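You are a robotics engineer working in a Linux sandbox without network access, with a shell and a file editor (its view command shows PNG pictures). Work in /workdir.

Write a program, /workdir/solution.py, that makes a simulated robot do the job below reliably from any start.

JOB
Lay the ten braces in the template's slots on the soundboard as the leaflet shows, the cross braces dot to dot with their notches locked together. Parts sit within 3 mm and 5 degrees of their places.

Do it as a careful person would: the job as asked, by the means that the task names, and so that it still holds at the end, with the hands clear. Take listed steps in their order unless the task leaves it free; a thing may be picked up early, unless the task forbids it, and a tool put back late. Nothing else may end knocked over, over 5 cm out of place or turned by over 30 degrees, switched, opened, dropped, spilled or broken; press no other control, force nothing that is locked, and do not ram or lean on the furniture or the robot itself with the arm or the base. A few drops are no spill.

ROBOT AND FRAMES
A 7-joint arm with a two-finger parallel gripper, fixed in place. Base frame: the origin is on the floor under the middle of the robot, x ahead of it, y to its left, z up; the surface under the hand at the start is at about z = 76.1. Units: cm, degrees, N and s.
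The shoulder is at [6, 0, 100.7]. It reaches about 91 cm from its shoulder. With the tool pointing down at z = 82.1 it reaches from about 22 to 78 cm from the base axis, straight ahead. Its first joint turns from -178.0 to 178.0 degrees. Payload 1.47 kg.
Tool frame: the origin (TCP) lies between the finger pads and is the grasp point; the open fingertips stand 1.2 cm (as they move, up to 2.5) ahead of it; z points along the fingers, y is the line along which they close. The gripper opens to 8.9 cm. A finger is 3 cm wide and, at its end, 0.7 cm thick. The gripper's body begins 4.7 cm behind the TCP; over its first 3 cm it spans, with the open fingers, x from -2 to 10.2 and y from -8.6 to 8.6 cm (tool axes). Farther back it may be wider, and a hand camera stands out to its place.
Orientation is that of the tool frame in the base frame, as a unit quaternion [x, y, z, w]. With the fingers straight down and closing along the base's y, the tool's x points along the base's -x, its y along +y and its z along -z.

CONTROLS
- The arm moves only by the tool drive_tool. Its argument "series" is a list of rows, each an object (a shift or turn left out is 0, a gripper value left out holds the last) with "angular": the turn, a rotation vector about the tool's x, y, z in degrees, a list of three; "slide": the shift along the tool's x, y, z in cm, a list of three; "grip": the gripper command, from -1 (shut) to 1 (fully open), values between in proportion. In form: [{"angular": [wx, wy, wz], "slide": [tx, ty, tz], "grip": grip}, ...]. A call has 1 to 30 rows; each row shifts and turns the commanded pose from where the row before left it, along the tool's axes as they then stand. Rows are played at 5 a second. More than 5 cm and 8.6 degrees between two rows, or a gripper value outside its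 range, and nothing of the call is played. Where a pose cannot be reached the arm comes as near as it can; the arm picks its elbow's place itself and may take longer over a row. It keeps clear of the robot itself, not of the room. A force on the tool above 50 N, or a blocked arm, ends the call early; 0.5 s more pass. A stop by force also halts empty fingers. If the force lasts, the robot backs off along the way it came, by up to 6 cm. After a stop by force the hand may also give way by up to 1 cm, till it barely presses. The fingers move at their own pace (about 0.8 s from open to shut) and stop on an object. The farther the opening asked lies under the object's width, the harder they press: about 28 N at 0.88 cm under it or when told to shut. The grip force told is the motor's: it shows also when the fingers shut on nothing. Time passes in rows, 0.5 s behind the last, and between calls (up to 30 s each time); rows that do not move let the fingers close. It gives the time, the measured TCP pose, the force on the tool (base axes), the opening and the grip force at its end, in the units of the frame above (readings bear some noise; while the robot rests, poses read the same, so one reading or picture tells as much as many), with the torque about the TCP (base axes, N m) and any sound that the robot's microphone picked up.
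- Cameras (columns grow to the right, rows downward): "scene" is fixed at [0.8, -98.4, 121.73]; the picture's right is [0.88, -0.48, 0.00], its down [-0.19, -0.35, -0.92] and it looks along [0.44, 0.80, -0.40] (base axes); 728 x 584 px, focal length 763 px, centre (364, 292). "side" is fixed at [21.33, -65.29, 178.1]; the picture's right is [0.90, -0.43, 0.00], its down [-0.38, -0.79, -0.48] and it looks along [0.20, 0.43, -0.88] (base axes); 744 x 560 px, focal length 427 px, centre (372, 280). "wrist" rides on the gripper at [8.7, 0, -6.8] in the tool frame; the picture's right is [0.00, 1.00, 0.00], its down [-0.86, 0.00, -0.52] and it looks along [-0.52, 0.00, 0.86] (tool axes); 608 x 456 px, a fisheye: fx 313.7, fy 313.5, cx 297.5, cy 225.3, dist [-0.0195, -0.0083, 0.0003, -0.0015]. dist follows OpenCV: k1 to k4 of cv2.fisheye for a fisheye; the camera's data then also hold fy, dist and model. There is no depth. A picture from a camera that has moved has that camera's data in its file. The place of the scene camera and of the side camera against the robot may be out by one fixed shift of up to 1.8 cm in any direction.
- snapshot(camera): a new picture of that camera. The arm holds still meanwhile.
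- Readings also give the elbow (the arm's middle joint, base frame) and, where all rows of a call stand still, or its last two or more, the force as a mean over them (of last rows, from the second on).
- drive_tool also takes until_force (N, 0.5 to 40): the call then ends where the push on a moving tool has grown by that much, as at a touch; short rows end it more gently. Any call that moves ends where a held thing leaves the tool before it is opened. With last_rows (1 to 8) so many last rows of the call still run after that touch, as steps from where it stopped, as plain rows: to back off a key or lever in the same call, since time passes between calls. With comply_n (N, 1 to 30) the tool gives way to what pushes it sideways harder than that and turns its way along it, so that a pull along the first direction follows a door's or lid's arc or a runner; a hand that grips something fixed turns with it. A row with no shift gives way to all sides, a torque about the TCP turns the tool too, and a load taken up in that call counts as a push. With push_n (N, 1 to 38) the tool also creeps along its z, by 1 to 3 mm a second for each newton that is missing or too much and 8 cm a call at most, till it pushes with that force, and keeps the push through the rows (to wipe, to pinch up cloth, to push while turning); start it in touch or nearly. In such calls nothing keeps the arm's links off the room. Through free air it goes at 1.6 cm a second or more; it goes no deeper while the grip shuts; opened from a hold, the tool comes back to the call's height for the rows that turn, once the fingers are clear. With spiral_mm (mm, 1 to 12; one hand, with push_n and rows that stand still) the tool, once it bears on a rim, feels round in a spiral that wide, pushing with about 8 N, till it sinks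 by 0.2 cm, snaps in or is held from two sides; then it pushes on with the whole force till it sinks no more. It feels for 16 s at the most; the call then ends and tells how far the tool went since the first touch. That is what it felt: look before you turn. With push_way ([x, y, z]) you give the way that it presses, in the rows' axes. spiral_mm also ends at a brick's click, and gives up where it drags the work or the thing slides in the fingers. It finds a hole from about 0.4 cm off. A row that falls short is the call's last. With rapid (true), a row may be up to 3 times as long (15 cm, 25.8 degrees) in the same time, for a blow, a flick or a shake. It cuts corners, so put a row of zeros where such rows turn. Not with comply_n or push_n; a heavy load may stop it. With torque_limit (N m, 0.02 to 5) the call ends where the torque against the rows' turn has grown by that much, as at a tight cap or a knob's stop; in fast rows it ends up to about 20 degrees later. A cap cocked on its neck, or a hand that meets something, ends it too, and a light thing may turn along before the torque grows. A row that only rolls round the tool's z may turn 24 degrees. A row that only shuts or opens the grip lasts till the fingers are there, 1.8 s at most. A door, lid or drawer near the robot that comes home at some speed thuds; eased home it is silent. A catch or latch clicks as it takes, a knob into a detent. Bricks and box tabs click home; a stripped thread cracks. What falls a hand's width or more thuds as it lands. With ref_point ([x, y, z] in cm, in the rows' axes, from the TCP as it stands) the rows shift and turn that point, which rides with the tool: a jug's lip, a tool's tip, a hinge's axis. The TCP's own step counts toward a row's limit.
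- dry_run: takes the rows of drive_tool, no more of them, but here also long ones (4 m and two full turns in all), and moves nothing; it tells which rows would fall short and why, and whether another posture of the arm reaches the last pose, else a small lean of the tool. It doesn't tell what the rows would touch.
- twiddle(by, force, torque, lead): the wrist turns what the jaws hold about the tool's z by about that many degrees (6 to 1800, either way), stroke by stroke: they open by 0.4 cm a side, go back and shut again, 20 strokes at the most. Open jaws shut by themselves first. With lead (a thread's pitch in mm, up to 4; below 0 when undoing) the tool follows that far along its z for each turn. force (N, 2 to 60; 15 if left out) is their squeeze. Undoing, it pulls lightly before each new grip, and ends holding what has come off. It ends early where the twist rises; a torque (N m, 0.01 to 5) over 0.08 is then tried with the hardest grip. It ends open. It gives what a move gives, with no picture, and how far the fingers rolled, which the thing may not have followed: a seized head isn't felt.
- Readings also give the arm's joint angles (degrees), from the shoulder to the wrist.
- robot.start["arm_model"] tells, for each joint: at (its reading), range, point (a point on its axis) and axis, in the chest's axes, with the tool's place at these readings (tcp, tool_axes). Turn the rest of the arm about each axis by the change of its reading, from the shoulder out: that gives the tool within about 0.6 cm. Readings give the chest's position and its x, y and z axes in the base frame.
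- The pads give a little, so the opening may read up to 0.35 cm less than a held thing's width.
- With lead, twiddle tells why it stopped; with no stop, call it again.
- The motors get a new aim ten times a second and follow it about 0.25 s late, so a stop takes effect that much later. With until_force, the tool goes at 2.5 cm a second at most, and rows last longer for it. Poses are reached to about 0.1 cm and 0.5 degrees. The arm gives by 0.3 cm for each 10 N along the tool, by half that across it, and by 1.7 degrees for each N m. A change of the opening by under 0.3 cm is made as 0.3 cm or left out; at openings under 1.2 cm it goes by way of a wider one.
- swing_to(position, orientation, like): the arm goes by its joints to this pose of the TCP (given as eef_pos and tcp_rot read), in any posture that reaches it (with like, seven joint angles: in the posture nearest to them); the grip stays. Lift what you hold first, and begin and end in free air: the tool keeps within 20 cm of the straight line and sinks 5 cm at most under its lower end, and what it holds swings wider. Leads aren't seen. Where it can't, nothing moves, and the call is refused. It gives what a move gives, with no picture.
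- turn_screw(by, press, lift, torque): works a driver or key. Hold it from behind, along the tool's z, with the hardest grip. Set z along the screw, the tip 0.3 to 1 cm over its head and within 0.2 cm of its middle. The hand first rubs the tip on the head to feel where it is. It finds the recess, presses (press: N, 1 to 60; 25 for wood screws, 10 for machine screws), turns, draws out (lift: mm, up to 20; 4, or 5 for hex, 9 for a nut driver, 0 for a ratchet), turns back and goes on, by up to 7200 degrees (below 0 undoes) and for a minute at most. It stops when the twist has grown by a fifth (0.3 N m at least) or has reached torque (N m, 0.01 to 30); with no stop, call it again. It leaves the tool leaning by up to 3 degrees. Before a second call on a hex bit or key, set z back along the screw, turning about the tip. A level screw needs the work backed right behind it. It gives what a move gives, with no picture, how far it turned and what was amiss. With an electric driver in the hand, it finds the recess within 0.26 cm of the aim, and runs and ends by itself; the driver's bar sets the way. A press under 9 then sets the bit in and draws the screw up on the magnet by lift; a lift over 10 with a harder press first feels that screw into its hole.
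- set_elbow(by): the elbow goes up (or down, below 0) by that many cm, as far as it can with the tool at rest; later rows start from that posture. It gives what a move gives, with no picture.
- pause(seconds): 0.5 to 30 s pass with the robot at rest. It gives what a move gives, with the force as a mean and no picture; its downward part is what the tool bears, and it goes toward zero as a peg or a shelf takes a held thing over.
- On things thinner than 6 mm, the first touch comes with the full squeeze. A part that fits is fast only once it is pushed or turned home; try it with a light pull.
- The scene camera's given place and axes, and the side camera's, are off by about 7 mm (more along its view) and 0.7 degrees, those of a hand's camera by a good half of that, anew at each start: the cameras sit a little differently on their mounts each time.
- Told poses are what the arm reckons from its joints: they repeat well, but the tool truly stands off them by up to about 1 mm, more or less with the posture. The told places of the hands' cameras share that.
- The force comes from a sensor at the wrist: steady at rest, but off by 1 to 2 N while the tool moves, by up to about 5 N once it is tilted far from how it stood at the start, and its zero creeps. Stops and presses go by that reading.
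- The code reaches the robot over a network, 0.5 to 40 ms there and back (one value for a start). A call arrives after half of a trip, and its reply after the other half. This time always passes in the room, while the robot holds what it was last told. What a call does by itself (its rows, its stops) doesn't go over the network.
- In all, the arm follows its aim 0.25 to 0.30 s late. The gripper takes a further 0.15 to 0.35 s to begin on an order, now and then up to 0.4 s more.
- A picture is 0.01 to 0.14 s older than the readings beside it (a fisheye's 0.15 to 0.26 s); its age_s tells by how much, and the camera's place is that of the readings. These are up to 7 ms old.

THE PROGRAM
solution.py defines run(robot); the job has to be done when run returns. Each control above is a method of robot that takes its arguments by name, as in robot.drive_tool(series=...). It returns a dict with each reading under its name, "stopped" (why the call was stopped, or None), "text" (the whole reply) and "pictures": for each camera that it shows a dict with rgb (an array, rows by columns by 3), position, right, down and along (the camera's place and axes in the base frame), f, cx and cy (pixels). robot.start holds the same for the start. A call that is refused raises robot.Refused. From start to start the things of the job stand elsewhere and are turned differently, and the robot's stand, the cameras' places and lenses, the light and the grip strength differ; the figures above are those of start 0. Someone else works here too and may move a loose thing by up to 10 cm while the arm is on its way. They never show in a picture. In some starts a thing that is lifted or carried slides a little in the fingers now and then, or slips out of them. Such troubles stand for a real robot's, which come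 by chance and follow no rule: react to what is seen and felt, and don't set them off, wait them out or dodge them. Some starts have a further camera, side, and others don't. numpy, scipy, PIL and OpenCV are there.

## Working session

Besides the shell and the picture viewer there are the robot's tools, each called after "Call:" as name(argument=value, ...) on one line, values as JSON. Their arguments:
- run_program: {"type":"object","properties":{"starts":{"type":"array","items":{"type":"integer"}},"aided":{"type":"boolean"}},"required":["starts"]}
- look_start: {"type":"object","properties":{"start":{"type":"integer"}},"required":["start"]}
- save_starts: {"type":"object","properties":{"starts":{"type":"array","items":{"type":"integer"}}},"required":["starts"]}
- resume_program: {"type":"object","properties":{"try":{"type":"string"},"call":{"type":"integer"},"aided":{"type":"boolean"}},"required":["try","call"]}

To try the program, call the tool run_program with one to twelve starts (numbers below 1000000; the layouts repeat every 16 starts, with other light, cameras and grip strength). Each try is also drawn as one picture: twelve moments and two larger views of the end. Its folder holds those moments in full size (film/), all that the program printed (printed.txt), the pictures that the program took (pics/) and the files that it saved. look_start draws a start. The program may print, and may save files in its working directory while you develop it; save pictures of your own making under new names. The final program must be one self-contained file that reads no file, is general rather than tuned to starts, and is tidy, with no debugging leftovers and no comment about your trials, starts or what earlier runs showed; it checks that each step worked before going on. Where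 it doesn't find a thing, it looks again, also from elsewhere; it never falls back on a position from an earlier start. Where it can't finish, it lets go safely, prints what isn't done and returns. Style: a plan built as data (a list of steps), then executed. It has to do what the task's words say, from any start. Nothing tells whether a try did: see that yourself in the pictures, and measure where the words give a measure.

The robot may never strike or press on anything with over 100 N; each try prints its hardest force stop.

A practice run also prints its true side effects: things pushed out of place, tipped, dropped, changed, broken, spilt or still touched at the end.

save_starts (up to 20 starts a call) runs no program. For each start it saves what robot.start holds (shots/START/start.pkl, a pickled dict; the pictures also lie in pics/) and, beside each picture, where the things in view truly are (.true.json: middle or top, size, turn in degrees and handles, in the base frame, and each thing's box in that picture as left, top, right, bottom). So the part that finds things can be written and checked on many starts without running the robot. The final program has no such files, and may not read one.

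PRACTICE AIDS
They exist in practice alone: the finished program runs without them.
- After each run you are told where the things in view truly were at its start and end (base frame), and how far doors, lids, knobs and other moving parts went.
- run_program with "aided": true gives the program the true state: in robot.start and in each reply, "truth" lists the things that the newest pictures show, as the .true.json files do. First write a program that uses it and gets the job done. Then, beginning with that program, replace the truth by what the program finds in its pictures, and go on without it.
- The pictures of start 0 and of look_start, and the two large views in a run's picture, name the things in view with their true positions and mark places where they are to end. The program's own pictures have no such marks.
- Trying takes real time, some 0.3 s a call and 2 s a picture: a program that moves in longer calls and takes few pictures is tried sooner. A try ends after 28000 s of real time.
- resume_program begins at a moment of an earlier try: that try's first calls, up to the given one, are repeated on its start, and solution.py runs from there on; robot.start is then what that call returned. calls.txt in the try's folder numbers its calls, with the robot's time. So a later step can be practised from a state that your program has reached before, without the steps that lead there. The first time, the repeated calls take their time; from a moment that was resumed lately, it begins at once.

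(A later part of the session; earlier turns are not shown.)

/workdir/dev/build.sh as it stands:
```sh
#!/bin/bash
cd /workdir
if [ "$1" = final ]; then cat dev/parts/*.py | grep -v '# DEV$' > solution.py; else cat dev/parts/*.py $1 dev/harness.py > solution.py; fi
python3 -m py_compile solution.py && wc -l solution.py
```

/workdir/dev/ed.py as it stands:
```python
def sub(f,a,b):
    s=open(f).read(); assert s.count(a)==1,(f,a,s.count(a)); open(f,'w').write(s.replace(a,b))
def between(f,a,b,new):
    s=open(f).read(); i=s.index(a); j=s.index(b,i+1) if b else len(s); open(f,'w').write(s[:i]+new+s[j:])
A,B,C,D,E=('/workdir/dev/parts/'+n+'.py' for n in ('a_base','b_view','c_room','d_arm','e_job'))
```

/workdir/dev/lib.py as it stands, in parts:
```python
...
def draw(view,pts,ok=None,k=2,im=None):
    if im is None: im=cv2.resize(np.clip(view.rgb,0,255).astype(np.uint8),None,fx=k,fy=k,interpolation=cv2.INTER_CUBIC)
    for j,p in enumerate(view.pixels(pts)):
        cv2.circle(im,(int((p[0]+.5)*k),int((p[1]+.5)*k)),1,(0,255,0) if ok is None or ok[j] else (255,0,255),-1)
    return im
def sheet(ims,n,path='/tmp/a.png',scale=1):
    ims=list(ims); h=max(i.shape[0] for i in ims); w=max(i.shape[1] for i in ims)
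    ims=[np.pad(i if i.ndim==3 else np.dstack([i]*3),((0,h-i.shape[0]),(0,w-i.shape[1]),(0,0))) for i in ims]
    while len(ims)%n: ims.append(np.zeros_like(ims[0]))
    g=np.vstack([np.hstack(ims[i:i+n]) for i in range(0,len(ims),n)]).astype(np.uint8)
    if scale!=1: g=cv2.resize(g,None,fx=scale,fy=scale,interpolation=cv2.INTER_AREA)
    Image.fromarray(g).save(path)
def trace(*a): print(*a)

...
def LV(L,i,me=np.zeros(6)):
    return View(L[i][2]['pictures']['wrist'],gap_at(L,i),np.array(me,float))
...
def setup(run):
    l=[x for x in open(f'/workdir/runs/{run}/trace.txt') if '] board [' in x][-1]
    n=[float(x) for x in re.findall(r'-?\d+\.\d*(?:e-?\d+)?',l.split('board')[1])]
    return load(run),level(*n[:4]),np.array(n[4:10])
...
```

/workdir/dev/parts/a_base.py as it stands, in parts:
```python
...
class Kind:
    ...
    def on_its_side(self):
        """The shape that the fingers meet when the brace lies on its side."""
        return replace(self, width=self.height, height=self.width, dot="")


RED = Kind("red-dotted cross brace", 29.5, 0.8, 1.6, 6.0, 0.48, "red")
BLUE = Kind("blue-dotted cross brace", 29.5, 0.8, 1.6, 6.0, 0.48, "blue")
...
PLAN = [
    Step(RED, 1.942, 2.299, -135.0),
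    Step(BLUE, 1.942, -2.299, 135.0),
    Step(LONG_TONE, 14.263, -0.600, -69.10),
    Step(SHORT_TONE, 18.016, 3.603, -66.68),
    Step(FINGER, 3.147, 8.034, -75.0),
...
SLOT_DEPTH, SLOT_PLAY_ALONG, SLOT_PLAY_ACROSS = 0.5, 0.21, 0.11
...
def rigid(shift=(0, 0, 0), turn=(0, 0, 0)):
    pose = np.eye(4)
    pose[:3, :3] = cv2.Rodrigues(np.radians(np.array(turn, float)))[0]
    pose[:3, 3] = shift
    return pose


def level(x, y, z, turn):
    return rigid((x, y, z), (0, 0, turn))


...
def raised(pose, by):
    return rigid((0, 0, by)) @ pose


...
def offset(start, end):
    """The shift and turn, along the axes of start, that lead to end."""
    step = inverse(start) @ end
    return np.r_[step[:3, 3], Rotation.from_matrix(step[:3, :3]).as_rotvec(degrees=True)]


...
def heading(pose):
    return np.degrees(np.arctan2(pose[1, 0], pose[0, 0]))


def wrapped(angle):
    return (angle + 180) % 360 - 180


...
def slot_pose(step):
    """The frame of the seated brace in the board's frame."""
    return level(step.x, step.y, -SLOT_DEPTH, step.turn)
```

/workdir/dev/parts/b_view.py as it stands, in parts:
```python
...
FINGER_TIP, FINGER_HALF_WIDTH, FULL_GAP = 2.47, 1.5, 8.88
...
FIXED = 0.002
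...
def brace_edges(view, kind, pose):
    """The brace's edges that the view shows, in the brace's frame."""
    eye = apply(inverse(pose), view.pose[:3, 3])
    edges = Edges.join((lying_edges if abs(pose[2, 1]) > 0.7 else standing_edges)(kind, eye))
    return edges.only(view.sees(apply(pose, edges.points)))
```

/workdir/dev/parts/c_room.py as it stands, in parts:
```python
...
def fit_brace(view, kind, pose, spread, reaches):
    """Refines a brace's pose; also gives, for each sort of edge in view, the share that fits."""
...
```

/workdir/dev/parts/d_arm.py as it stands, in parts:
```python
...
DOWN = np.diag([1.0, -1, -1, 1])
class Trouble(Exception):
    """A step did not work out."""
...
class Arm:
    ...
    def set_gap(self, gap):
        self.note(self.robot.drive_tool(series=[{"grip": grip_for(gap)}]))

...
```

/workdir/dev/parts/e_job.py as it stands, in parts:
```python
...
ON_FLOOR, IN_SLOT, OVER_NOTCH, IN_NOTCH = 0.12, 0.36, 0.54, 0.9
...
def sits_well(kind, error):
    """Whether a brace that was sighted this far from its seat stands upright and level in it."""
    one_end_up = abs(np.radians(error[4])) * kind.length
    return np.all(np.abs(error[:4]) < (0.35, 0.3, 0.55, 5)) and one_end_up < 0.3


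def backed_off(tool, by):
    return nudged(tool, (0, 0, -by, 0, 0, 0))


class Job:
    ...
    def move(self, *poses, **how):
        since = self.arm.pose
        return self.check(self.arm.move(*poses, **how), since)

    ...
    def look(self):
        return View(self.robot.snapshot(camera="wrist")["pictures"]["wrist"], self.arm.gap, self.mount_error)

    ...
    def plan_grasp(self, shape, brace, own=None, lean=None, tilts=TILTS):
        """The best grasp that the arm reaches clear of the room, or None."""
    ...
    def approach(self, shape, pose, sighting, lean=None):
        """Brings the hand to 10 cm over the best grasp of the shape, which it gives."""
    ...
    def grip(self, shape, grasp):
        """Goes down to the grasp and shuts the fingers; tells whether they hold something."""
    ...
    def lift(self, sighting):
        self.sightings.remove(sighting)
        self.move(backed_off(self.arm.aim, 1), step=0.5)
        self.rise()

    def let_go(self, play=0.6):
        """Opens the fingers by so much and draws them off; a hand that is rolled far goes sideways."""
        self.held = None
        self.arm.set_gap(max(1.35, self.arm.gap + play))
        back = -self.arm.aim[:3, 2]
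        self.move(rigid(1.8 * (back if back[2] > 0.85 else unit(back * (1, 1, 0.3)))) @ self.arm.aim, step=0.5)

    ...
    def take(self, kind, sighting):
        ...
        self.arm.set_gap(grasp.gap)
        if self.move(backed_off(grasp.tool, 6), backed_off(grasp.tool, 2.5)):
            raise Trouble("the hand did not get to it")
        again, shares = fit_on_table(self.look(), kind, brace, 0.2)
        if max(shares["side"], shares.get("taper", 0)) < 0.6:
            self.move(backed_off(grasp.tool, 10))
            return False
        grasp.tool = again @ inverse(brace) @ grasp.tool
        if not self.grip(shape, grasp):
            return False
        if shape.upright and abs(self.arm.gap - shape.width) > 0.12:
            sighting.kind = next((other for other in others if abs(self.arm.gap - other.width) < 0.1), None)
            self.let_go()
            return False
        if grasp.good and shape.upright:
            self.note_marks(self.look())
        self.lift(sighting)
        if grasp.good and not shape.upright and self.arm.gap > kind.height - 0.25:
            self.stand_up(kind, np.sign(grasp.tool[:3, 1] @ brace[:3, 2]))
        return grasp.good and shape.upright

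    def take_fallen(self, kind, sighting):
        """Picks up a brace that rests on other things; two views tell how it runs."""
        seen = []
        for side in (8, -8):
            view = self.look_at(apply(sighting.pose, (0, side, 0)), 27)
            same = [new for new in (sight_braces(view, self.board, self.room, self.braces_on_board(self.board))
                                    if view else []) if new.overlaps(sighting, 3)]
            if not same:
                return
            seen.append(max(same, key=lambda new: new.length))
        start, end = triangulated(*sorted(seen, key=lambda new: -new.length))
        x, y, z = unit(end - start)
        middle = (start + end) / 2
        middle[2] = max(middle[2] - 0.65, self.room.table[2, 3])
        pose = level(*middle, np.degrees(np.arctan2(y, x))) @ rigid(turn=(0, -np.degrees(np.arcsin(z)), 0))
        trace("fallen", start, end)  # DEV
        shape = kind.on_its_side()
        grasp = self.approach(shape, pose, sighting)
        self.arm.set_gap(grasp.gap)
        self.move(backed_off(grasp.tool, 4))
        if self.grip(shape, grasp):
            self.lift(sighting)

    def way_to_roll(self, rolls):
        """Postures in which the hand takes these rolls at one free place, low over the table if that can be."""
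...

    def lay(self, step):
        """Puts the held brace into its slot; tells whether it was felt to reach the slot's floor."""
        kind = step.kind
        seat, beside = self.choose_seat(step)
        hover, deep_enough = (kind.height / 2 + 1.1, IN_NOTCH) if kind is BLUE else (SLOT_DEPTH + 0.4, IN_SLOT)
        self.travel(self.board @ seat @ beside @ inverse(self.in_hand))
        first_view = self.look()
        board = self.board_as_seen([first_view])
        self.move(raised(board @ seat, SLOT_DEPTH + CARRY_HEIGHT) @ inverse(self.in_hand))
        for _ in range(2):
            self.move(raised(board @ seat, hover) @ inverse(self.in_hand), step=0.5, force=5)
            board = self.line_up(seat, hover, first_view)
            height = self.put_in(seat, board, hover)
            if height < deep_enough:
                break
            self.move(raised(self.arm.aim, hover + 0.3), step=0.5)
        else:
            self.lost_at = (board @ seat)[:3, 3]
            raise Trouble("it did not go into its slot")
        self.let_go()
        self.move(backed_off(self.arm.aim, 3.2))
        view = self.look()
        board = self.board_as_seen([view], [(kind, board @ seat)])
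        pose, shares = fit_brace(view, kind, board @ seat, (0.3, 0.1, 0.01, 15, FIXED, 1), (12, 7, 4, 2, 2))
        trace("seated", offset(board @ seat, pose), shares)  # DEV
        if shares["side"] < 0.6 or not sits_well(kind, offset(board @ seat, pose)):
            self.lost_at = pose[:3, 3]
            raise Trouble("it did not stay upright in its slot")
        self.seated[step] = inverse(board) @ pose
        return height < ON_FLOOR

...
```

```bash
cd /workdir; cat runs/045_start*/trace.txt | grep -c "50 N"; cat runs/045_start*/trace.txt | grep " V " | sed 's/  */ /g; s/^[^V]*V //; s/, \[7[0-9.]*, 7[0-9.]*\]//g' | sort | cut -c1-130
```

```text
3
('grip', 0, -0.5, 0) 38 1.32 (37, 0.34) [12.5, 16.0, -0.1] => (39, 0.34)
('grip', 0, -0.5, 0) 38 1.36 (37, 0.3) [14.9, 15.0, -0.8] => (38, 0.3)
('grip', 0, -0.5, 0) 38 1.37 (37, 0.2) [2.3, 15.2, -0.4] => (38, 0.3)
('grip', 0, -0.5, 0) 38 1.37 (37, 0.2) [2.6, 13.7, -0.1] => (39, 0.3)
('grip', 0, -0.5, 0) 39 1.44 (38, -0.26) [-11.8, -10.1, 8.7] => (38, -0.26)
('grip', 0, -0.5, 0) 39 1.44 (38, -0.26) [-11.9, -12.2, 8.4] => (39, -0.26)
('grip', 0, -0.5, 0) 40 1.41 (37, 0.23) [13.7, 16.1, -0.1] => (39, 0.3)
('grip', 0, -0.5, 0) 40 1.41 (38, 0.3) [14.5, 16.6, -0.3] => (38, 0.3)
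('grip', 0, -0.5, 0) 40 1.44 (39, -0.3) [-1.7, -17.0, 7.4] => (39, -0.3)
('grip', 0, -0.5, 0) 40 1.44 (39, -0.3) [-2.3, -18.3, 7.8] => (39, -0.3)
('grip', 0, -0.5, 0) 59 0.8 (2, -0.05) [3.4, 4.9, 2.0] => (0, 0.02)
('grip', 0, -0.5, 0) 64 0.8 (0, -0.47) [0.8, -0.3, 4.1] => (0, 0.02)
('grip', 10.5, -0.3, 0) 38 0.8 (0, 0.09) [-6.1, -8.0, 5.0] => (0, 0.09)
('grip', 10.5, -0.3, 0) 38 0.8 (1, -0.05) [2.0, 4.2, 0.5] => (0, -0.05)
('grip', 10.5, -0.3, 0) 38 1.29 (37, 0.2) [0.9, 10.7, -0.4] => (39, 0.3)
('grip', 10.5, -0.3, 0) 38 1.29 (37, 0.2) [1.3, 11.6, -0.2] => (0, -0.1)
('grip', 10.5, -0.3, 0) 39 1.36 (36, 0.23) [11.6, 15.5, -0.9] => (38, 0.3)
('grip', 10.5, -0.3, 0) 39 1.41 (38, -0.27) [-5.3, -9.2, 1.4] => (39, -0.27)
('grip', 10.5, -0.3, 0) 40 0.8 (0, 0.09) [-3.5, -3.1, 2.1] => (0, 0.09)
('grip', 10.5, -0.3, 0) 40 0.8 (1, 0.09) [-3.1, -2.7, 1.9] => (0, 0.09)
('grip', 10.5, -0.3, 0) 40 0.81 (1, -0.0) [0.4, -7.8, 3.6] => (0, -0.0)
('grip', 10.5, -0.3, 0) 40 0.81 (2, -0.0) [0.8, -5.7, 3.2] => (0, -0.0)
('grip', 10.5, -0.3, 0) 40 1.13 (37, 0.27) [1.2, 1.1, -1.2] => (39, 0.27)
('grip', 10.5, -0.3, 0) 40 1.36 (38, 0.3) [9.7, 15.1, 0.1] => (38, 0.3)
('grip', 10.5, -0.3, 0) 60 0.8 (0, -0.41) [0.4, 0.4, 0.8] => (0, 0.02)
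('grip', 10.5, -0.6, 0) 31 1.27 (43, 0.24) [13.1, 13.1, 0.3] => (68, 0.31)
('grip', 10.5, -0.6, 0) 38 0.96 (24, -0.19) [-2.4, 4.6, 13.0] => (0, 0.09)
('grip', 10.5, -0.6, 0) 38 1.29 (37, 0.2) [1.0, 16.4, -0.8] => (38, 0.2)
('grip', 10.5, -0.6, 0) 39 0.81 (2, -0.0) [0.7, -10.9, 5.4] => (0, -0.0)
('grip', 10.5, -0.6, 0) 39 0.88 (12, -0.12) [3.7, 10.6, 5.0] => (0, 0.02)
('grip', 10.5, -0.6, 0) 39 1.15 (37, 0.27) [11.2, 14.3, 0.1] => (39, 0.34)
('grip', 10.5, -0.6, 0) 39 1.15 (37, 0.27) [13.6, 17.6, 0.1] => (39, 0.34)
('grip', 10.5, -0.6, 0) 39 1.26 (34, 0.2) [1.9, -3.7, 0.7] => (39, 0.3)
('grip', 10.5, -0.6, 0) 39 1.27 (36, -0.26) [1.9, 3.1, 0.3] => (39, -0.26)
('grip', 10.5, -0.6, 0) 40 0.97 (31, 0.24) [5.2, 3.8, -9.8] => (90, -1.82)
('grip', 10.5, -0.6, 0) 40 0.97 (34, 0.24) [1.5, 1.1, 1.6] => (31, 0.24)
('grip', 10.5, -0.6, 0) 40 1.04 (29, 0.2) [1.5, -4.8, 2.3] => (38, 0.2)
('grip', 10.5, -0.6, 0) 40 1.31 (38, 0.3) [14.5, 24.1, -0.5] => (39, 0.3)
('grip', 10.5, -0.6, 0) 40 1.31 (40, 0.3) [13.1, 23.6, -0.1] => (39, 0.3)
('push', 0, 0, 0.2) 38 True (38, 0.23) [-0.56 3.39] => (41, 0.3)
('push', 0, 0, 0.2) 38 True (38, 0.3) [-0.58 3.39] => (0, -0.0)
('push', 0, 0, 0.2) 38 True (39, 0.23) [-0.56 3.4 ] => (40, 0.3)
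('push', 0, 0, 0.2) 39 False (4, -0.01) [-1.15 3.46] => (0, -0.01)
('push', 0, 0, 0.2) 39 True (38, 0.3) [-0.6 3.35] => (38, 0.3)
('push', 0, 0, 0.2) 39 True (38, 0.31) [-0.57 3.32] => (38, 0.31)
('push', 0, 0, 0.2) 39 True (38, 0.34) [-0.58 3.44] => (0, 0.06)
('push', 0, 0, 0.2) 39 True (39, -0.27) [0.65 3.27] => (40, -0.27)
('push', 0, 0, 0.2) 39 True (40, -0.26) [0.58 3.13] => (40, -0.26)
('push', 0, 0, 0.2) 40 True (40, -0.26) [0.55 3.15] => (40, -0.26)
('push', 0, 0, 0.2) 40 True (40, -0.3) [0.52 3.24] => (40, -0.3)
('push', 0, 0, 0.2) 40 True (40, -0.3) [0.53 3.21] => (40, -0.3)
('push', 0, 0, 0.2) 41 True (41, 0.3) [-0.56 3.44] => (67, 0.3)
('push', 10.5, 0, 0) 38 False (0, -0.0) [-1.04 3.2 ] => (0, -0.0)
('push', 10.5, 0, 0) 38 True (38, 0.24) [-0.62 3.19] => (40, 0.31)
('push', 10.5, 0, 0) 38 True (38, 0.3) [-0.65 3.24] => (40, 0.3)
('push', 10.5, 0, 0) 38 True (40, -0.3) [0.59 3.12] => (40, -0.3)
('push', 10.5, 0, 0) 39 True (37, 0.2) [-0.65 3.28] => (35, 0.2)
('push', 10.5, 0, 0) 39 True (38, 0.24) [-0.62 3.19] => (39, 0.24)
('push', 10.5, 0, 0) 39 True (38, 0.27) [-0.63 3.33] => (39, 0.34)
('push', 10.5, 0, 0) 40 False (57, 0.23) [1.33 3.54] => (59, 0.23)
('push', 10.5, 0, 0) 40 True (39, 0.3) [-0.67 3.33] => (40, 0.3)
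('push', 10.5, 0, 0) 40 True (40, -0.26) [0.61 3.05] => (40, -0.26)
('push', 10.5, 0, 0) 40 True (40, -0.3) [0.6 3.12] => (40, -0.3)
('push', 10.5, 0, 0) 60 False (15, -0.12) [-1.13 3.33] => (60, 0.3)
('push', 10.5, 0, 0.35) 38 False (2, -0.1) [-1.19 3.48] => (0, -0.1)
('push', 10.5, 0, 0.35) 38 True (38, 0.34) [-0.6 3.51] => (40, 0.34)
('push', 10.5, 0, 0.35) 39 False (20, -0.19) [-1.36 3.65] => (39, -0.27)
('push', 10.5, 0, 0.35) 39 False (39, -0.3) [-1.25 3.46] => (39, -0.3)
('push', 10.5, 0, 0.35) 39 True (39, 0.3) [-0.63 3.48] => (40, 0.3)
('push', 10.5, 0, 0.35) 39 True (39, 0.3) [-0.69 3.46] => (40, 0.3)
('push', 10.5, 0, 0.35) 39 True (40, -0.26) [0.65 3.15] => (40, -0.26)
('push', 10.5, 0, 0.35) 39 True (40, -0.33) [0.59 3.22] => (40, -0.26)
('push', 10.5, 0, 0.35) 40 True (37, 0.23) [-0.7 3.5] => (39, 0.3)
('push', 10.5, 0, 0.35) 40 True (40, -0.3) [0.58 3.24] => (40, -0.3)
('push', 10.5, 0, 0.35) 40 True (40, -0.3) [0.6 3.26] => (40, -0.3)
('push', 10.5, 0, 0.35) 68 True (45, 0.09) [-0.81 3.69] => (64, 0.24)
('push', 10.5, 0, 0.7) 37 True (37, 0.3) [-0.73 3.59] => (39, 0.3)
('push', 10.5, 0, 0.7) 38 True (37, 0.2) [-0.74 3.64] => (39, 0.3)
('push', 10.5, 0, 0.7) 39 False (19, -0.2) [-1.19 3.76] => (19, -0.2)
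('push', 10.5, 0, 0.7) 39 False (38, 0.24) [-0.88 3.81] => (39, 0.31)
('push', 10.5, 0, 0.7) 39 True (36, 0.27) [-0.68 3.7 ] => (39, 0.34)
('push', 10.5, 0, 0.7) 39 True (39, -0.26) [0.61 3.29] => (40, -0.26)
('push', 10.5, 0, 0.7) 39 True (39, -0.3) [0.58 3.37] => (40, -0.3)
('push', 10.5, 0, 0.7) 40 True (36, 0.24) [-0.64 3.42] => (38, 0.31)
('push', 10.5, 0, 0.7) 40 True (40, -0.26) [0.6 3.31] => (40, -0.26)
('push', 10.5, 0, 0.7) 40 True (40, -0.3) [0.59 3.34] => (40, -0.3)
('push', 10.5, 0, 0.7) 40 True (41, 0.3) [-0.64 3.52] => (40, 0.3)
('push', 10.5, 0, 0.7) 41 True (38, 0.23) [-0.58 3.56] => (39, 0.3)
('push', 10.5, 0, 0.7) 67 False (38, 0.02) [-0.96 4.13] => (60, 0.3)
```

```bash
cd /workdir; grep -n "^def \|^class " dev/parts/c_room.py; sed -n '/^class Sighting/,/^def identify/p' dev/parts/c_room.py | head -170
```

```text
7:def ground_grid(middle, reach, cell, z):
13:def best_place(grid, maps, pattern, reach, turns):
27:def contrast(inside, outside):
31:def rough_board(views):
55:def fit_board(views, board, mount_error):
74:class Room:
110:def map_room(views, board):
144:class Sighting:
182:def ray_at(eye, points, z):
187:def backdrops(view, points, board, room, seated):
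207:def bridged(start, end, hidden):
212:def strips(grid, mask, clear):
246:def brace_colours(view, grid, table, board, template):
267:def sight_braces(view, board, room, seated):
289:def triangulated(first, second):
297:def shares_of(edges, miss, side_limit=1.0):
303:def fit_brace(view, kind, pose, spread, reaches):
314:def guesses_at(sighting, kind):
322:def fit_on_table(view, kind, guess, within):
332:def end_misses(view, kind, pose):
340:def looks_upside_down(view, kind, pose):
346:def identify(view, kind, sighting):
362:def traced_edges(view, edges, pose):
class Sighting:
    """A loose brace as a picture from eye showed it.

    cut tells that part of it may have been hidden, placed that the robot itself put it there.
    """
    pose: np.ndarray
    length: float
    dot: str = ""
    cut: bool = False
    on_board: bool = False
    eye: np.ndarray = None
    quality: float = 1.0
    looked_at: bool = False
    placed: bool = False
    kind: Kind = None
    tries: int = 0

    def line(self, count=2, share=1.0):
        """Points along the brace, at the height at which it was sighted."""
        return apply(raised(self.pose, SIGHT_HEIGHT), spine(share * self.length, count))

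    def distance(self, points):
        local = apply(inverse(self.pose), points)
        return np.hypot(np.maximum(np.abs(local[..., 0]) - self.length / 2, 0), local[..., 1])

    def overlaps(self, other, within):
        return min(self.distance(other.line(3, 0.6)).max(), other.distance(self.line(3, 0.6)).max()) < within

    def misfit(self, kind):
        """How badly this fits the kind of brace; under 1 it is worth a try."""
        if self.kind not in (None, kind) or self.dot not in ("", kind.dot) or self.cut and not self.looked_at:
            return np.inf
        missing = kind.length - self.length
        if self.cut:
            return 0.7 + max(0.5 * missing / kind.length, -0.2 * missing)
        return abs(missing) / (1.2 + 0.04 * kind.length) + 0.3 * (self.dot != kind.dot)


def ray_at(eye, points, z):
    """Where the lines of sight to the points pass the height z."""
    return points + (eye - points) * ((z - points[..., 2]) / (eye[2] - points[..., 2]))[..., None]


def backdrops(view, points, board, room, seated):
    """Which points the view shows against the bare table, against the bare board, and against its dark template."""
    eye, to_board = view.pose[:3, 3], inverse(board)
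    visible = view.sees(points) & (unit(eye - points)[..., 2] > 0.6) & ~room.behind_leaflet(eye, points)
    table = visible.copy()
    for height in (0, 1, 2):
        at = ray_at(eye, points, room.table[2, 3] + height)
        table &= (beyond_outline(apply(to_board, at)) > BASE_RIM + 0.4) & (room.edge_distances(at).min(-1) > 1.2)
    on_board = visible & (beyond_outline(apply(to_board, ray_at(eye, points, board[2, 3] - 0.8))) < BASE_RIM - 0.4)
    at = ray_at(eye, points, board[2, 3])
    for kind, pose in seated:
        on_board[on_board] = ~hidden_by(view, at[on_board], kind, pose, 0.3)
    local = apply(to_board, at)
    x, y = local[..., 0], np.abs(local[..., 1])
    (near, narrow), (far, wide) = BRIDGE_PLATE[:2]
    plate = (x > near - 0.3) & (x < far + 0.3) & (y < np.interp(x, (near, far), (narrow, wide)) + 0.45)
    hole = np.hypot(x - HOLE[0], y) < HOLE[2] + 0.3
    return table, on_board, on_board & (beyond_outline(local) < -0.3) & ~hole & ~plate


def bridged(start, end, hidden):
    """Whether a gap in a strip is short and lies all among the hidden places along it."""
    return end - start <= 10 and np.diff(np.r_[start, hidden[(hidden > start) & (hidden < end)], end]).max() <= 1.2


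def strips(grid, mask, clear):
    """Splits a mask into straight strips, which may run on through places that are not clear.

    Gives the ends of each, its cells, and whether it ends at such a place.
    """
    cell, left = grid[0, 1, 0] - grid[0, 0, 0], mask.copy()
    while True:
        count, labels, sizes, _ = cv2.connectedComponentsWithStats(left.astype(np.uint8))
        if count < 2 or sizes[1:, 4].max() * cell ** 2 < 0.9:
            return
        blob = labels == 1 + np.argmax(sizes[1:, 4])
        points = grid[blob][:, :2]
        if np.linalg.eigvalsh(np.cov(points.T))[0] > 0.5:
            across = points @ direction(np.arange(0, 180, 2))
            counts = [np.bincount(((row - row.min()) / 0.2).astype(int), minlength=9) for row in across.T]
            votes = [np.convolve(row, np.bartlett(9), "same") for row in counts]
            best = int(np.argmax([row.max() for row in votes]))
            points = points[np.abs(across[:, best] - across[:, best].min() - 0.2 * np.argmax(votes[best]) - 0.1) < 1]
        axis = np.linalg.eigh(np.cov(points.T))[1][:, 1]
        frame = level(*points.mean(0), grid[0, 0, 2], np.degrees(np.arctan2(axis[1], axis[0])))
        along, across, _ = np.moveaxis(apply(inverse(frame), grid), -1, 0)
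        band = np.abs(across) < 1.1
        hidden = np.sort(along[~clear & (np.abs(across) < 0.45)])
        wood = np.sort(along[mask & band])
        breaks = [k for k in np.nonzero(np.diff(wood) > 1.2)[0] if not bridged(wood[k], wood[k + 1], hidden)]
        runs = np.split(wood, np.array(breaks, int) + 1)
        first, last = max(runs, key=lambda run: np.sum(blob & band & (along >= run[0]) & (along <= run[-1])))[[0, -1]]
        cells = mask & band & (along >= first) & (along <= last)
        cut = any(np.any(np.abs(hidden - end) < 0.5) for end in (first, last))
        if last - first > 1.5 and np.sum(cells & left) > 0.5 * np.sum(cells):
            yield apply(frame, [(first, 0, 0), (last, 0, 0)]), cells, cut
        left &= ~((np.abs(across) < 1.5) & (along > first - 0.5) & (along < last + 0.5))


def brace_colours(view, grid, table, board, template):
    """Which cells of the grid have the colour of a brace, and which that of either dot."""
    red, green, blue = np.moveaxis(view.sample(cv2.GaussianBlur(view.rgb, (0, 0), 0.6), grid), -1, 0)

    def light_on(plain):
        plain = plain.astype(np.float32)
        return cv2.blur(green * plain, (61, 61)) / (cv2.blur(plain, (61, 61)) + 1e-4)

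    light = light_on(table & (view.sample(view.greenness(), grid) > GREEN))
    dots = {"red": table & (red > 1.6 * green + 10), "blue": table & (blue > 1.15 * np.maximum(red, green) + 10)}
    wood = table & (red > 0.95 * green) & (red > 1.12 * blue) & (red > 1.05 * light) | dots["red"] | dots["blue"]
    if template.sum() > 200:
        warm = red > 1.15 * np.median(red[template] / (blue[template] + 1)) * blue
        paleness = green / (red + 1) / np.median(green[template] / (red[template] + 1))
        brightness = green / (light_on(template & ~warm) + 1)
        on_wood = board & warm & (paleness > 0.965) & (brightness > 2.2)
        wood |= template & warm & (paleness > 0.8) & (brightness > 1.35)
        wood |= cv2.morphologyEx(on_wood.astype(np.uint8), cv2.MORPH_OPEN, np.ones((3, 3))) > 0
    return wood, dots


def sight_braces(view, board, room, seated):
    """The loose braces that a view shows on the table and on the board."""
    eye, z = view.pose[:3, 3], room.table[2, 3]
    reach = 1.3 * (eye[2] - z)
    grid = ground_grid(eye, reach, reach / 300, z + SIGHT_HEIGHT)
    over_table, over_board, over_template = backdrops(view, grid, board, room, seated)
    wood, dots = brace_colours(view, grid, over_table, over_board, over_template)
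    sightings = []
    for ends, cells, cut in strips(grid, wood, over_table | over_board):
        on_board = bool(np.sum(cells & over_board) > 0.05 * np.sum(cells))
        dot = next((name for name, spot in dots.items() if np.sum(spot & cells) > 2), "")
        if dot and (grid[dots[dot] & cells].mean(0) - ends.mean(0)) @ (ends[1] - ends[0]) < 0:
            ends = ends[::-1]
        if on_board:
            ends = ray_at(eye, ends, board[2, 3] + SIGHT_HEIGHT)
        middle, span = ends.mean(0) - (0, 0, SIGHT_HEIGHT), ends[1] - ends[0]
        quality = (eye[2] - z) / np.linalg.norm(eye - middle) ** 2 * (0.1 if cut else 1)
        sightings.append(Sighting(level(*middle, np.degrees(np.arctan2(span[1], span[0]))), np.linalg.norm(span),
                                  dot, cut, on_board, eye, quality))
    return sightings


def triangulated(first, second):
    """The ends of a brace that was sighted from two sides."""
    start, end = second.line()
    normal = np.cross(start - second.eye, end - second.eye)
    rays = first.line() - first.eye
    return first.eye + rays * ((second.eye - first.eye) @ normal / (rays @ normal))[:, None]


def shares_of(edges, miss, side_limit=1.0):
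    """For each sort of edge, the share of its points that fit."""
    return {str(tag): float(np.mean(miss[edges.tags == tag] < (side_limit if tag == "side" else 1.5)))
            for tag in set(edges.tags)}


def fit_brace(view, kind, pose, spread, reaches):
    """Refines a brace's pose; also gives, for each sort of edge in view, the share that fits."""
    for stage in (reaches[:-1], reaches[-1:]):
        edges = brace_edges(view, kind, pose)
        if np.sum(edges.tags == "side") < 8:
            return pose, {"side": 0.0}
        change, miss = fit_edges([(view, edges, lambda values, start=pose: nudged(start, values))], spread, stage)
        pose = nudged(pose, change)
    return pose, shares_of(edges, miss, 1.0 if pose[2, 2] > 0.7 else 1.5)
```

```bash
cd /workdir; cat dev/lib.py | head -40; grep -n "hover error\|DOWN blue\|TROUBLE" runs/039_start56/trace.txt | cut -c1-90 | head -20; grep -n "^\[[0-9|]*\] board \[" runs/039_start56/trace.txt | tail -1
```

```text
import glob,pickle,json,sys,time
from PIL import Image
for _f in sorted(glob.glob('/workdir/dev/parts/*.py')):
    exec(compile(open(_f).read(),_f,'exec'))
np.set_printoptions(suppress=True,linewidth=200,precision=3)
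def load(run): return pickle.load(open(f'/workdir/runs/{run}/log.pkl','rb'))
def truth(i):
    return json.load(open(f'/workdir/shots/{i%16}/pics/000_side.true.json'))['things']
def draw(view,pts,ok=None,k=2,im=None):
    if im is None: im=cv2.resize(np.clip(view.rgb,0,255).astype(np.uint8),None,fx=k,fy=k,interpolation=cv2.INTER_CUBIC)
    for j,p in enumerate(view.pixels(pts)):
        cv2.circle(im,(int((p[0]+.5)*k),int((p[1]+.5)*k)),1,(0,255,0) if ok is None or ok[j] else (255,0,255),-1)
    return im
def sheet(ims,n,path='/tmp/a.png',scale=1):
    ims=list(ims); h=max(i.shape[0] for i in ims); w=max(i.shape[1] for i in ims)
    ims=[np.pad(i if i.ndim==3 else np.dstack([i]*3),((0,h-i.shape[0]),(0,w-i.shape[1]),(0,0))) for i in ims]
    while len(ims)%n: ims.append(np.zeros_like(ims[0]))
    g=np.vstack([np.hstack(ims[i:i+n]) for i in range(0,len(ims),n)]).astype(np.uint8)
    if scale!=1: g=cv2.resize(g,None,fx=scale,fy=scale,interpolation=cv2.INTER_AREA)
    Image.fromarray(g).save(path)
def trace(*a): print(*a)

def gap_at(L,i):
    while not (isinstance(L[i][2],dict) and 'finger_gap' in L[i][2]): i-=1
    return L[i][2]['finger_gap']
def LV(L,i,me=np.zeros(6)):
    return View(L[i][2]['pictures']['wrist'],gap_at(L,i),np.array(me,float))
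def im8(v): return np.clip(v.rgb,0,255).astype(np.uint8)
import re
def setup(run):
    l=[x for x in open(f'/workdir/runs/{run}/trace.txt') if '] board [' in x][-1]
    n=[float(x) for x in re.findall(r'-?\d+\.\d*(?:e-?\d+)?',l.split('board')[1])]
    return load(run),level(*n[:4]),np.array(n[4:10])
def room_of(run):
    L,B,me=setup(run)
    views=[View(L[0][2]['pictures']['wrist'],8.88,me)]+[LV(L,i,me) for i in range(1,22) if L[i][0]=='snapshot']
    return L,B,me,map_room(views,B),views
def show_sight(v,B,room,seated=(),k=1):
    im=cv2.resize(im8(v),None,fx=k,fy=k).copy()
    S=sight_braces(v,B,room,list(seated))
24:[40|12] hover error [-0.025 -0.064  0.888 -0.128 -0.262  0.289]
27:[42|13] hover error [ 0.02   0.101  0.894  0.298 -0.    -0.188]
30:[44|14] hover error [-0.033 -0.064  0.891  0.062  0.43  -0.222]
33:[46|15] hover error [ 0.034  0.08   0.89  -0.162 -0.271  0.328]
52:[77|22] hover error [ 0.054 -0.04   1.93  -0.006 -0.028 -0.031]
53:[79|22] DOWN blue-dotted cross brace 0 [ 0.14  -0.013  1.102 -0.106  0.044 -0.042] [0.2
65:[102|22] DOWN blue-dotted cross brace 0 [-0.126 -0.027  0.862  0.026  0.361 -0.191] [0.
77:[125|22] DOWN blue-dotted cross brace 0 [-0.067  0.012  0.672 -0.168  0.194 -0.042] [0.
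89:[148|22] DOWN blue-dotted cross brace 0 [-0.    -0.045  1.582 -0.044 -0.106 -0.191] [0.
101:[171|22] DOWN blue-dotted cross brace 0 [ 0.197 -0.236  1.512 -0.661 -0.098 -0.042] [0
113:[194|22] DOWN blue-dotted cross brace 0 [ 0.255 -0.211  1.472 -0.599 -0.247 -0.297] [-
125:[217|22] DOWN blue-dotted cross brace 0 [ 0.098 -0.236  1.652 -0.661 -0.098 -0.297] [-
152:[277|31] TROUBLE Trouble('it slipped out of the fingers') 
166:[323|36] TROUBLE Trouble('it slipped out of the fingers') 
174:[344|39] TROUBLE Trouble('it slipped out of the fingers') 
182:[365|42] TROUBLE Trouble('it slipped out of the fingers') 
190:[386|45] TROUBLE Trouble('it slipped out of the fingers') 
198:[407|48] TROUBLE Trouble('it slipped out of the fingers') 
206:[428|51] TROUBLE Trouble('it slipped out of the fingers') 
214:[449|54] TROUBLE Trouble('it slipped out of the fingers') 
4:[12|4] board [ 41.463 -11.203  76.491] 90.04714147074213 [-0.215 -0.16  -0.054 -0.064 -0.477 -0.289] 0.9180887372013652
```

```bash
cd /workdir; cp -r dev/parts dev/parts_045; python3 - <<'E'
exec(open('/workdir/dev/ed.py').read())
sub(E,'''        if self.grip(shape, grasp):
            self.lift(sighting)

    def way_to_roll''','''        if not self.grip(shape, grasp):
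            return
        slot = self.slot_under(pose)
        if slot is not None and min(abs(self.arm.gap - size) for size in (kind.width, kind.height)) > 0.12:
            self.free_in_slot(kind, slot, sighting)
        else:
            self.lift(sighting)

    def slot_under(self, brace):
        """The pose of the slot along which the brace lies, or None."""
        slots = (self.board @ slot_pose(step) @ level(0, 0, 0, turn) for step, turn in product(PLAN, (0, 180)))
        return next((slot for slot in slots if np.all(np.abs(offset(slot, brace))[[0, 1, 5]] < (2, 0.8, 4))), None)

    def free_in_slot(self, kind, slot, sighting):
        """Rights the held brace, which leans wedged in a slot, by pinching its ends from a little beyond upright."""
        beyond = -0.3 * np.sign(offset(slot, self.arm.pose)[1])
        self.let_go(1.4)
        end = replace(kind.on_its_side(), length=1, width=kind.height + 1.1)
        places = [slot @ rigid((way * (kind.length / 2 - 0.7 * kind.taper), beyond, SLOT_DEPTH)) for way in (1, -1)]
        for place in 3 * [place for place in places if self.plan_grasp(end, place, sighting)]:
            grasp = self.approach(end, place, sighting)
            self.arm.set_gap(grasp.gap)
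            self.move(backed_off(grasp.tool, 4))
            if self.grip(end, grasp):
                upright = self.arm.gap < kind.width + 0.1
                self.move(rigid(-beyond * slot[:3, 1]) @ self.arm.aim, step=0.2)
                self.let_go(1.4)
                if upright:
                    break

    def way_to_roll''')
sub(E,'''    def lay(self, step):''','''    def seen_seated(self, view, kind, seat):
        """The pose of the brace if the view shows it upright in this seat, or None."""
        pose, shares = fit_brace(view, kind, seat, (0.3, 0.1, 0.01, 15, FIXED, 1), (12, 7, 4, 2, 2))
        trace("seated", kind.name, offset(seat, pose), shares)  # DEV
        return pose if shares["side"] >= 0.6 and sits_well(kind, offset(seat, pose)) else None

    def lay(self, step):''')
sub(E,'''            if height < deep_enough:
                break
            self.move(raised(self.arm.aim, hover + 0.3), step=0.5)
        else:
            self.lost_at = (board @ seat)[:3, 3]
            raise Trouble("it did not go into its slot")
''','''            red_leans = (kind is BLUE and height > ON_FLOOR
                         and self.seen_seated(self.look(), RED, board @ self.seated[PLAN[0]]) is None)
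            if height < deep_enough and not red_leans:
                break
            self.move(raised(self.arm.aim, hover + 0.3), step=0.5)
            if red_leans:
                raise Trouble("the brace under it has tipped")
        else:
            self.lost_at = (board @ seat)[:3, 3]
            raise Trouble("it did not go into its slot")
''')
sub(E,'''        pose, shares = fit_brace(view, kind, board @ seat, (0.3, 0.1, 0.01, 15, FIXED, 1), (12, 7, 4, 2, 2))
        trace("seated", offset(board @ seat, pose), shares)  # DEV
        if shares["side"] < 0.6 or not sits_well(kind, offset(board @ seat, pose)):
            self.lost_at = pose[:3, 3]
''','''        pose = self.seen_seated(view, kind, board @ seat)
        if pose is None:
            self.lost_at = (board @ seat)[:3, 3]
''')
E
cat > /tmp/t.py <<'E'
exec(open('/workdir/dev/lib.py').read())
ims=[]
for run in sorted(glob.glob('/workdir/runs/037_start*')):
    run=run.split('/')[-1]
    L,B,me=setup(run)
    lines=open(f'/workdir/runs/{run}/trace.txt').read().splitlines()
    k=[i for i,l in enumerate(lines) if 'DOWN blue' in l][0]
    i=int(re.match(r'\[(\d+)',lines[k-1]).group(1))
    v=LV(L,i,me)
    seat=B@slot_pose(PLAN[0])
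    pose,sh=fit_brace(v,RED,seat,(0.3, 0.1, 0.01, 15, FIXED, 1), (12, 7, 4, 2, 2))
    e=brace_edges(v,RED,pose)
    print(run,offset(seat,pose),sh,len(e.points))
    if len(ims)<2: ims.append(draw(v,e.points,k=1))
sheet(ims,2)
E
python3 /tmp/t.py
```

```text
037_start48 [-0.146  0.048  0.024  1.246  0.    -0.034] {'dot': 1.0, 'front': 1.0, 'back': 1.0, 'side': 1.0} 119
037_start49 [-0.002  0.042  0.019  1.912  0.    -0.235] {'dot': 1.0, 'front': 1.0, 'back': 1.0, 'side': 1.0} 119
037_start50 [-0.16   0.077  0.022  1.346  0.    -0.236] {'dot': 1.0, 'front': 1.0, 'back': 1.0, 'side': 1.0} 119
037_start51 [-0.009  0.085  0.018  1.851  0.    -0.039] {'dot': 1.0, 'front': 0.6, 'back': 1.0, 'side': 1.0} 119
037_start52 [ 0.     0.135  0.024  1.969  0.    -0.057] {'dot': 1.0, 'front': 1.0, 'back': 0.2, 'side': 1.0} 119
037_start53 [0.009 0.073 0.026 0.949 0.    0.01 ] {'dot': 1.0, 'front': 1.0, 'back': 1.0, 'side': 1.0} 119
037_start54 [ 0.027  0.072  0.019  1.304  0.    -0.051] {'dot': 1.0, 'front': 1.0, 'back': 1.0, 'side': 1.0} 119
037_start55 [0.037 0.054 0.023 1.611 0.    0.077] {'dot': 1.0, 'front': 1.0, 'back': 1.0, 'side': 1.0} 119
037_start56 [ 0.064  0.115  0.02   1.96  -0.    -0.176] {'dot': 1.0, 'front': 1.0, 'back': 0.4, 'side': 1.0} 119
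037_start57 [ 0.029  0.075  0.003  1.585 -0.     0.188] {'dot': 1.0, 'front': 0.0, 'back': 1.0, 'side': 1.0} 119
037_start58 [0.027 0.06  0.022 1.27  0.    0.037] {'dot': 1.0, 'front': 1.0, 'back': 1.0, 'side': 1.0} 119
037_start59 [ 0.032  0.047  0.025  1.177  0.    -0.142] {'dot': 1.0, 'front': 1.0, 'back': 1.0, 'side': 1.0} 119
```

View /tmp/a.png

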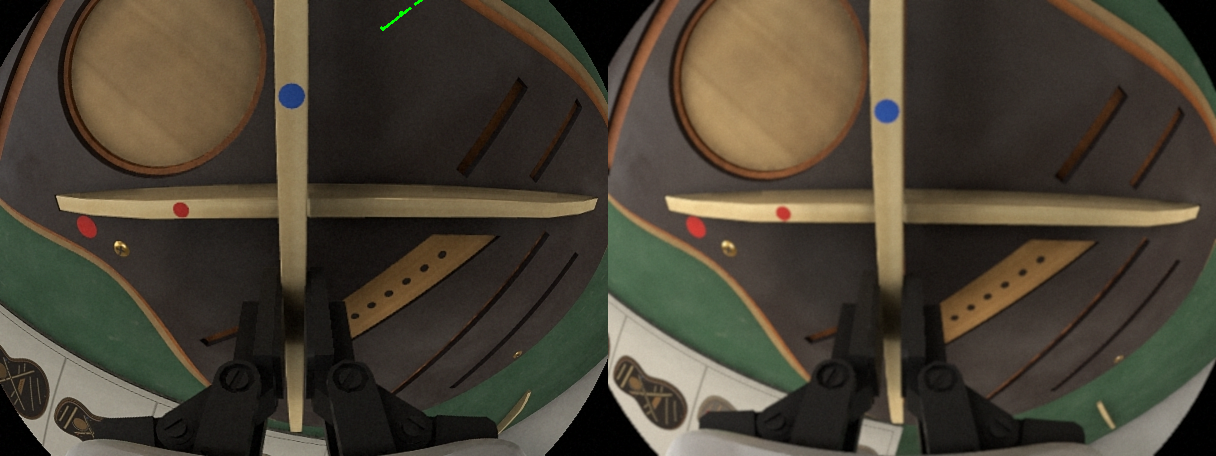

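```bash
cd /workdir; cat > dev/x_lean2.py <<'E'

_carry_out = Job.carry_out
def x_carry_out(job, step):
    if job.arm.reading["time_s"] > 700: raise SystemExit
    sure = _carry_out(job, step)
    if step.kind is X_KIND and not hasattr(job, "tipped"):
        job.tipped = True
        arm = job.arm
        rng = np.random.default_rng(int(abs(job.robot.start["eef_pos"][0] * 100 + job.robot.start["eef_pos"][1] * 1e4)))
        seat = job.board @ slot_pose(step)
        if abs(wrapped(heading(seat) - heading(arm.pose))) > 90: seat = seat @ level(0, 0, 0, 180)
        def at(y, h): return seat @ rigid((0, y, SLOT_DEPTH + h + FINGER_TIP)) @ DOWN
        def T(): return [t['tilt'] for t in arm.reading['truth'] if t['name'].startswith('red')][0]
        way = rng.choice([-1, 1])
        arm.set_gap(3)
        job.move(at(0, 3))
        for far in (1.5, 1.7, 1.9):
            job.move(at(0, 0.85), step=0.5)
            job.move(at(way * far, 0.85), step=0.2, force=10)
            job.move(at(way * 0.3, 0.85), at(way * 0.3, 3))
            if T() > 30: break
        trace("TIPPED", way, T())
    return sure
Job.carry_out = x_carry_out
X_KIND = RED
del PLAN[2:]
E
dev/build.sh dev/x_lean2.py
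```

```text
1877 solution.py
```

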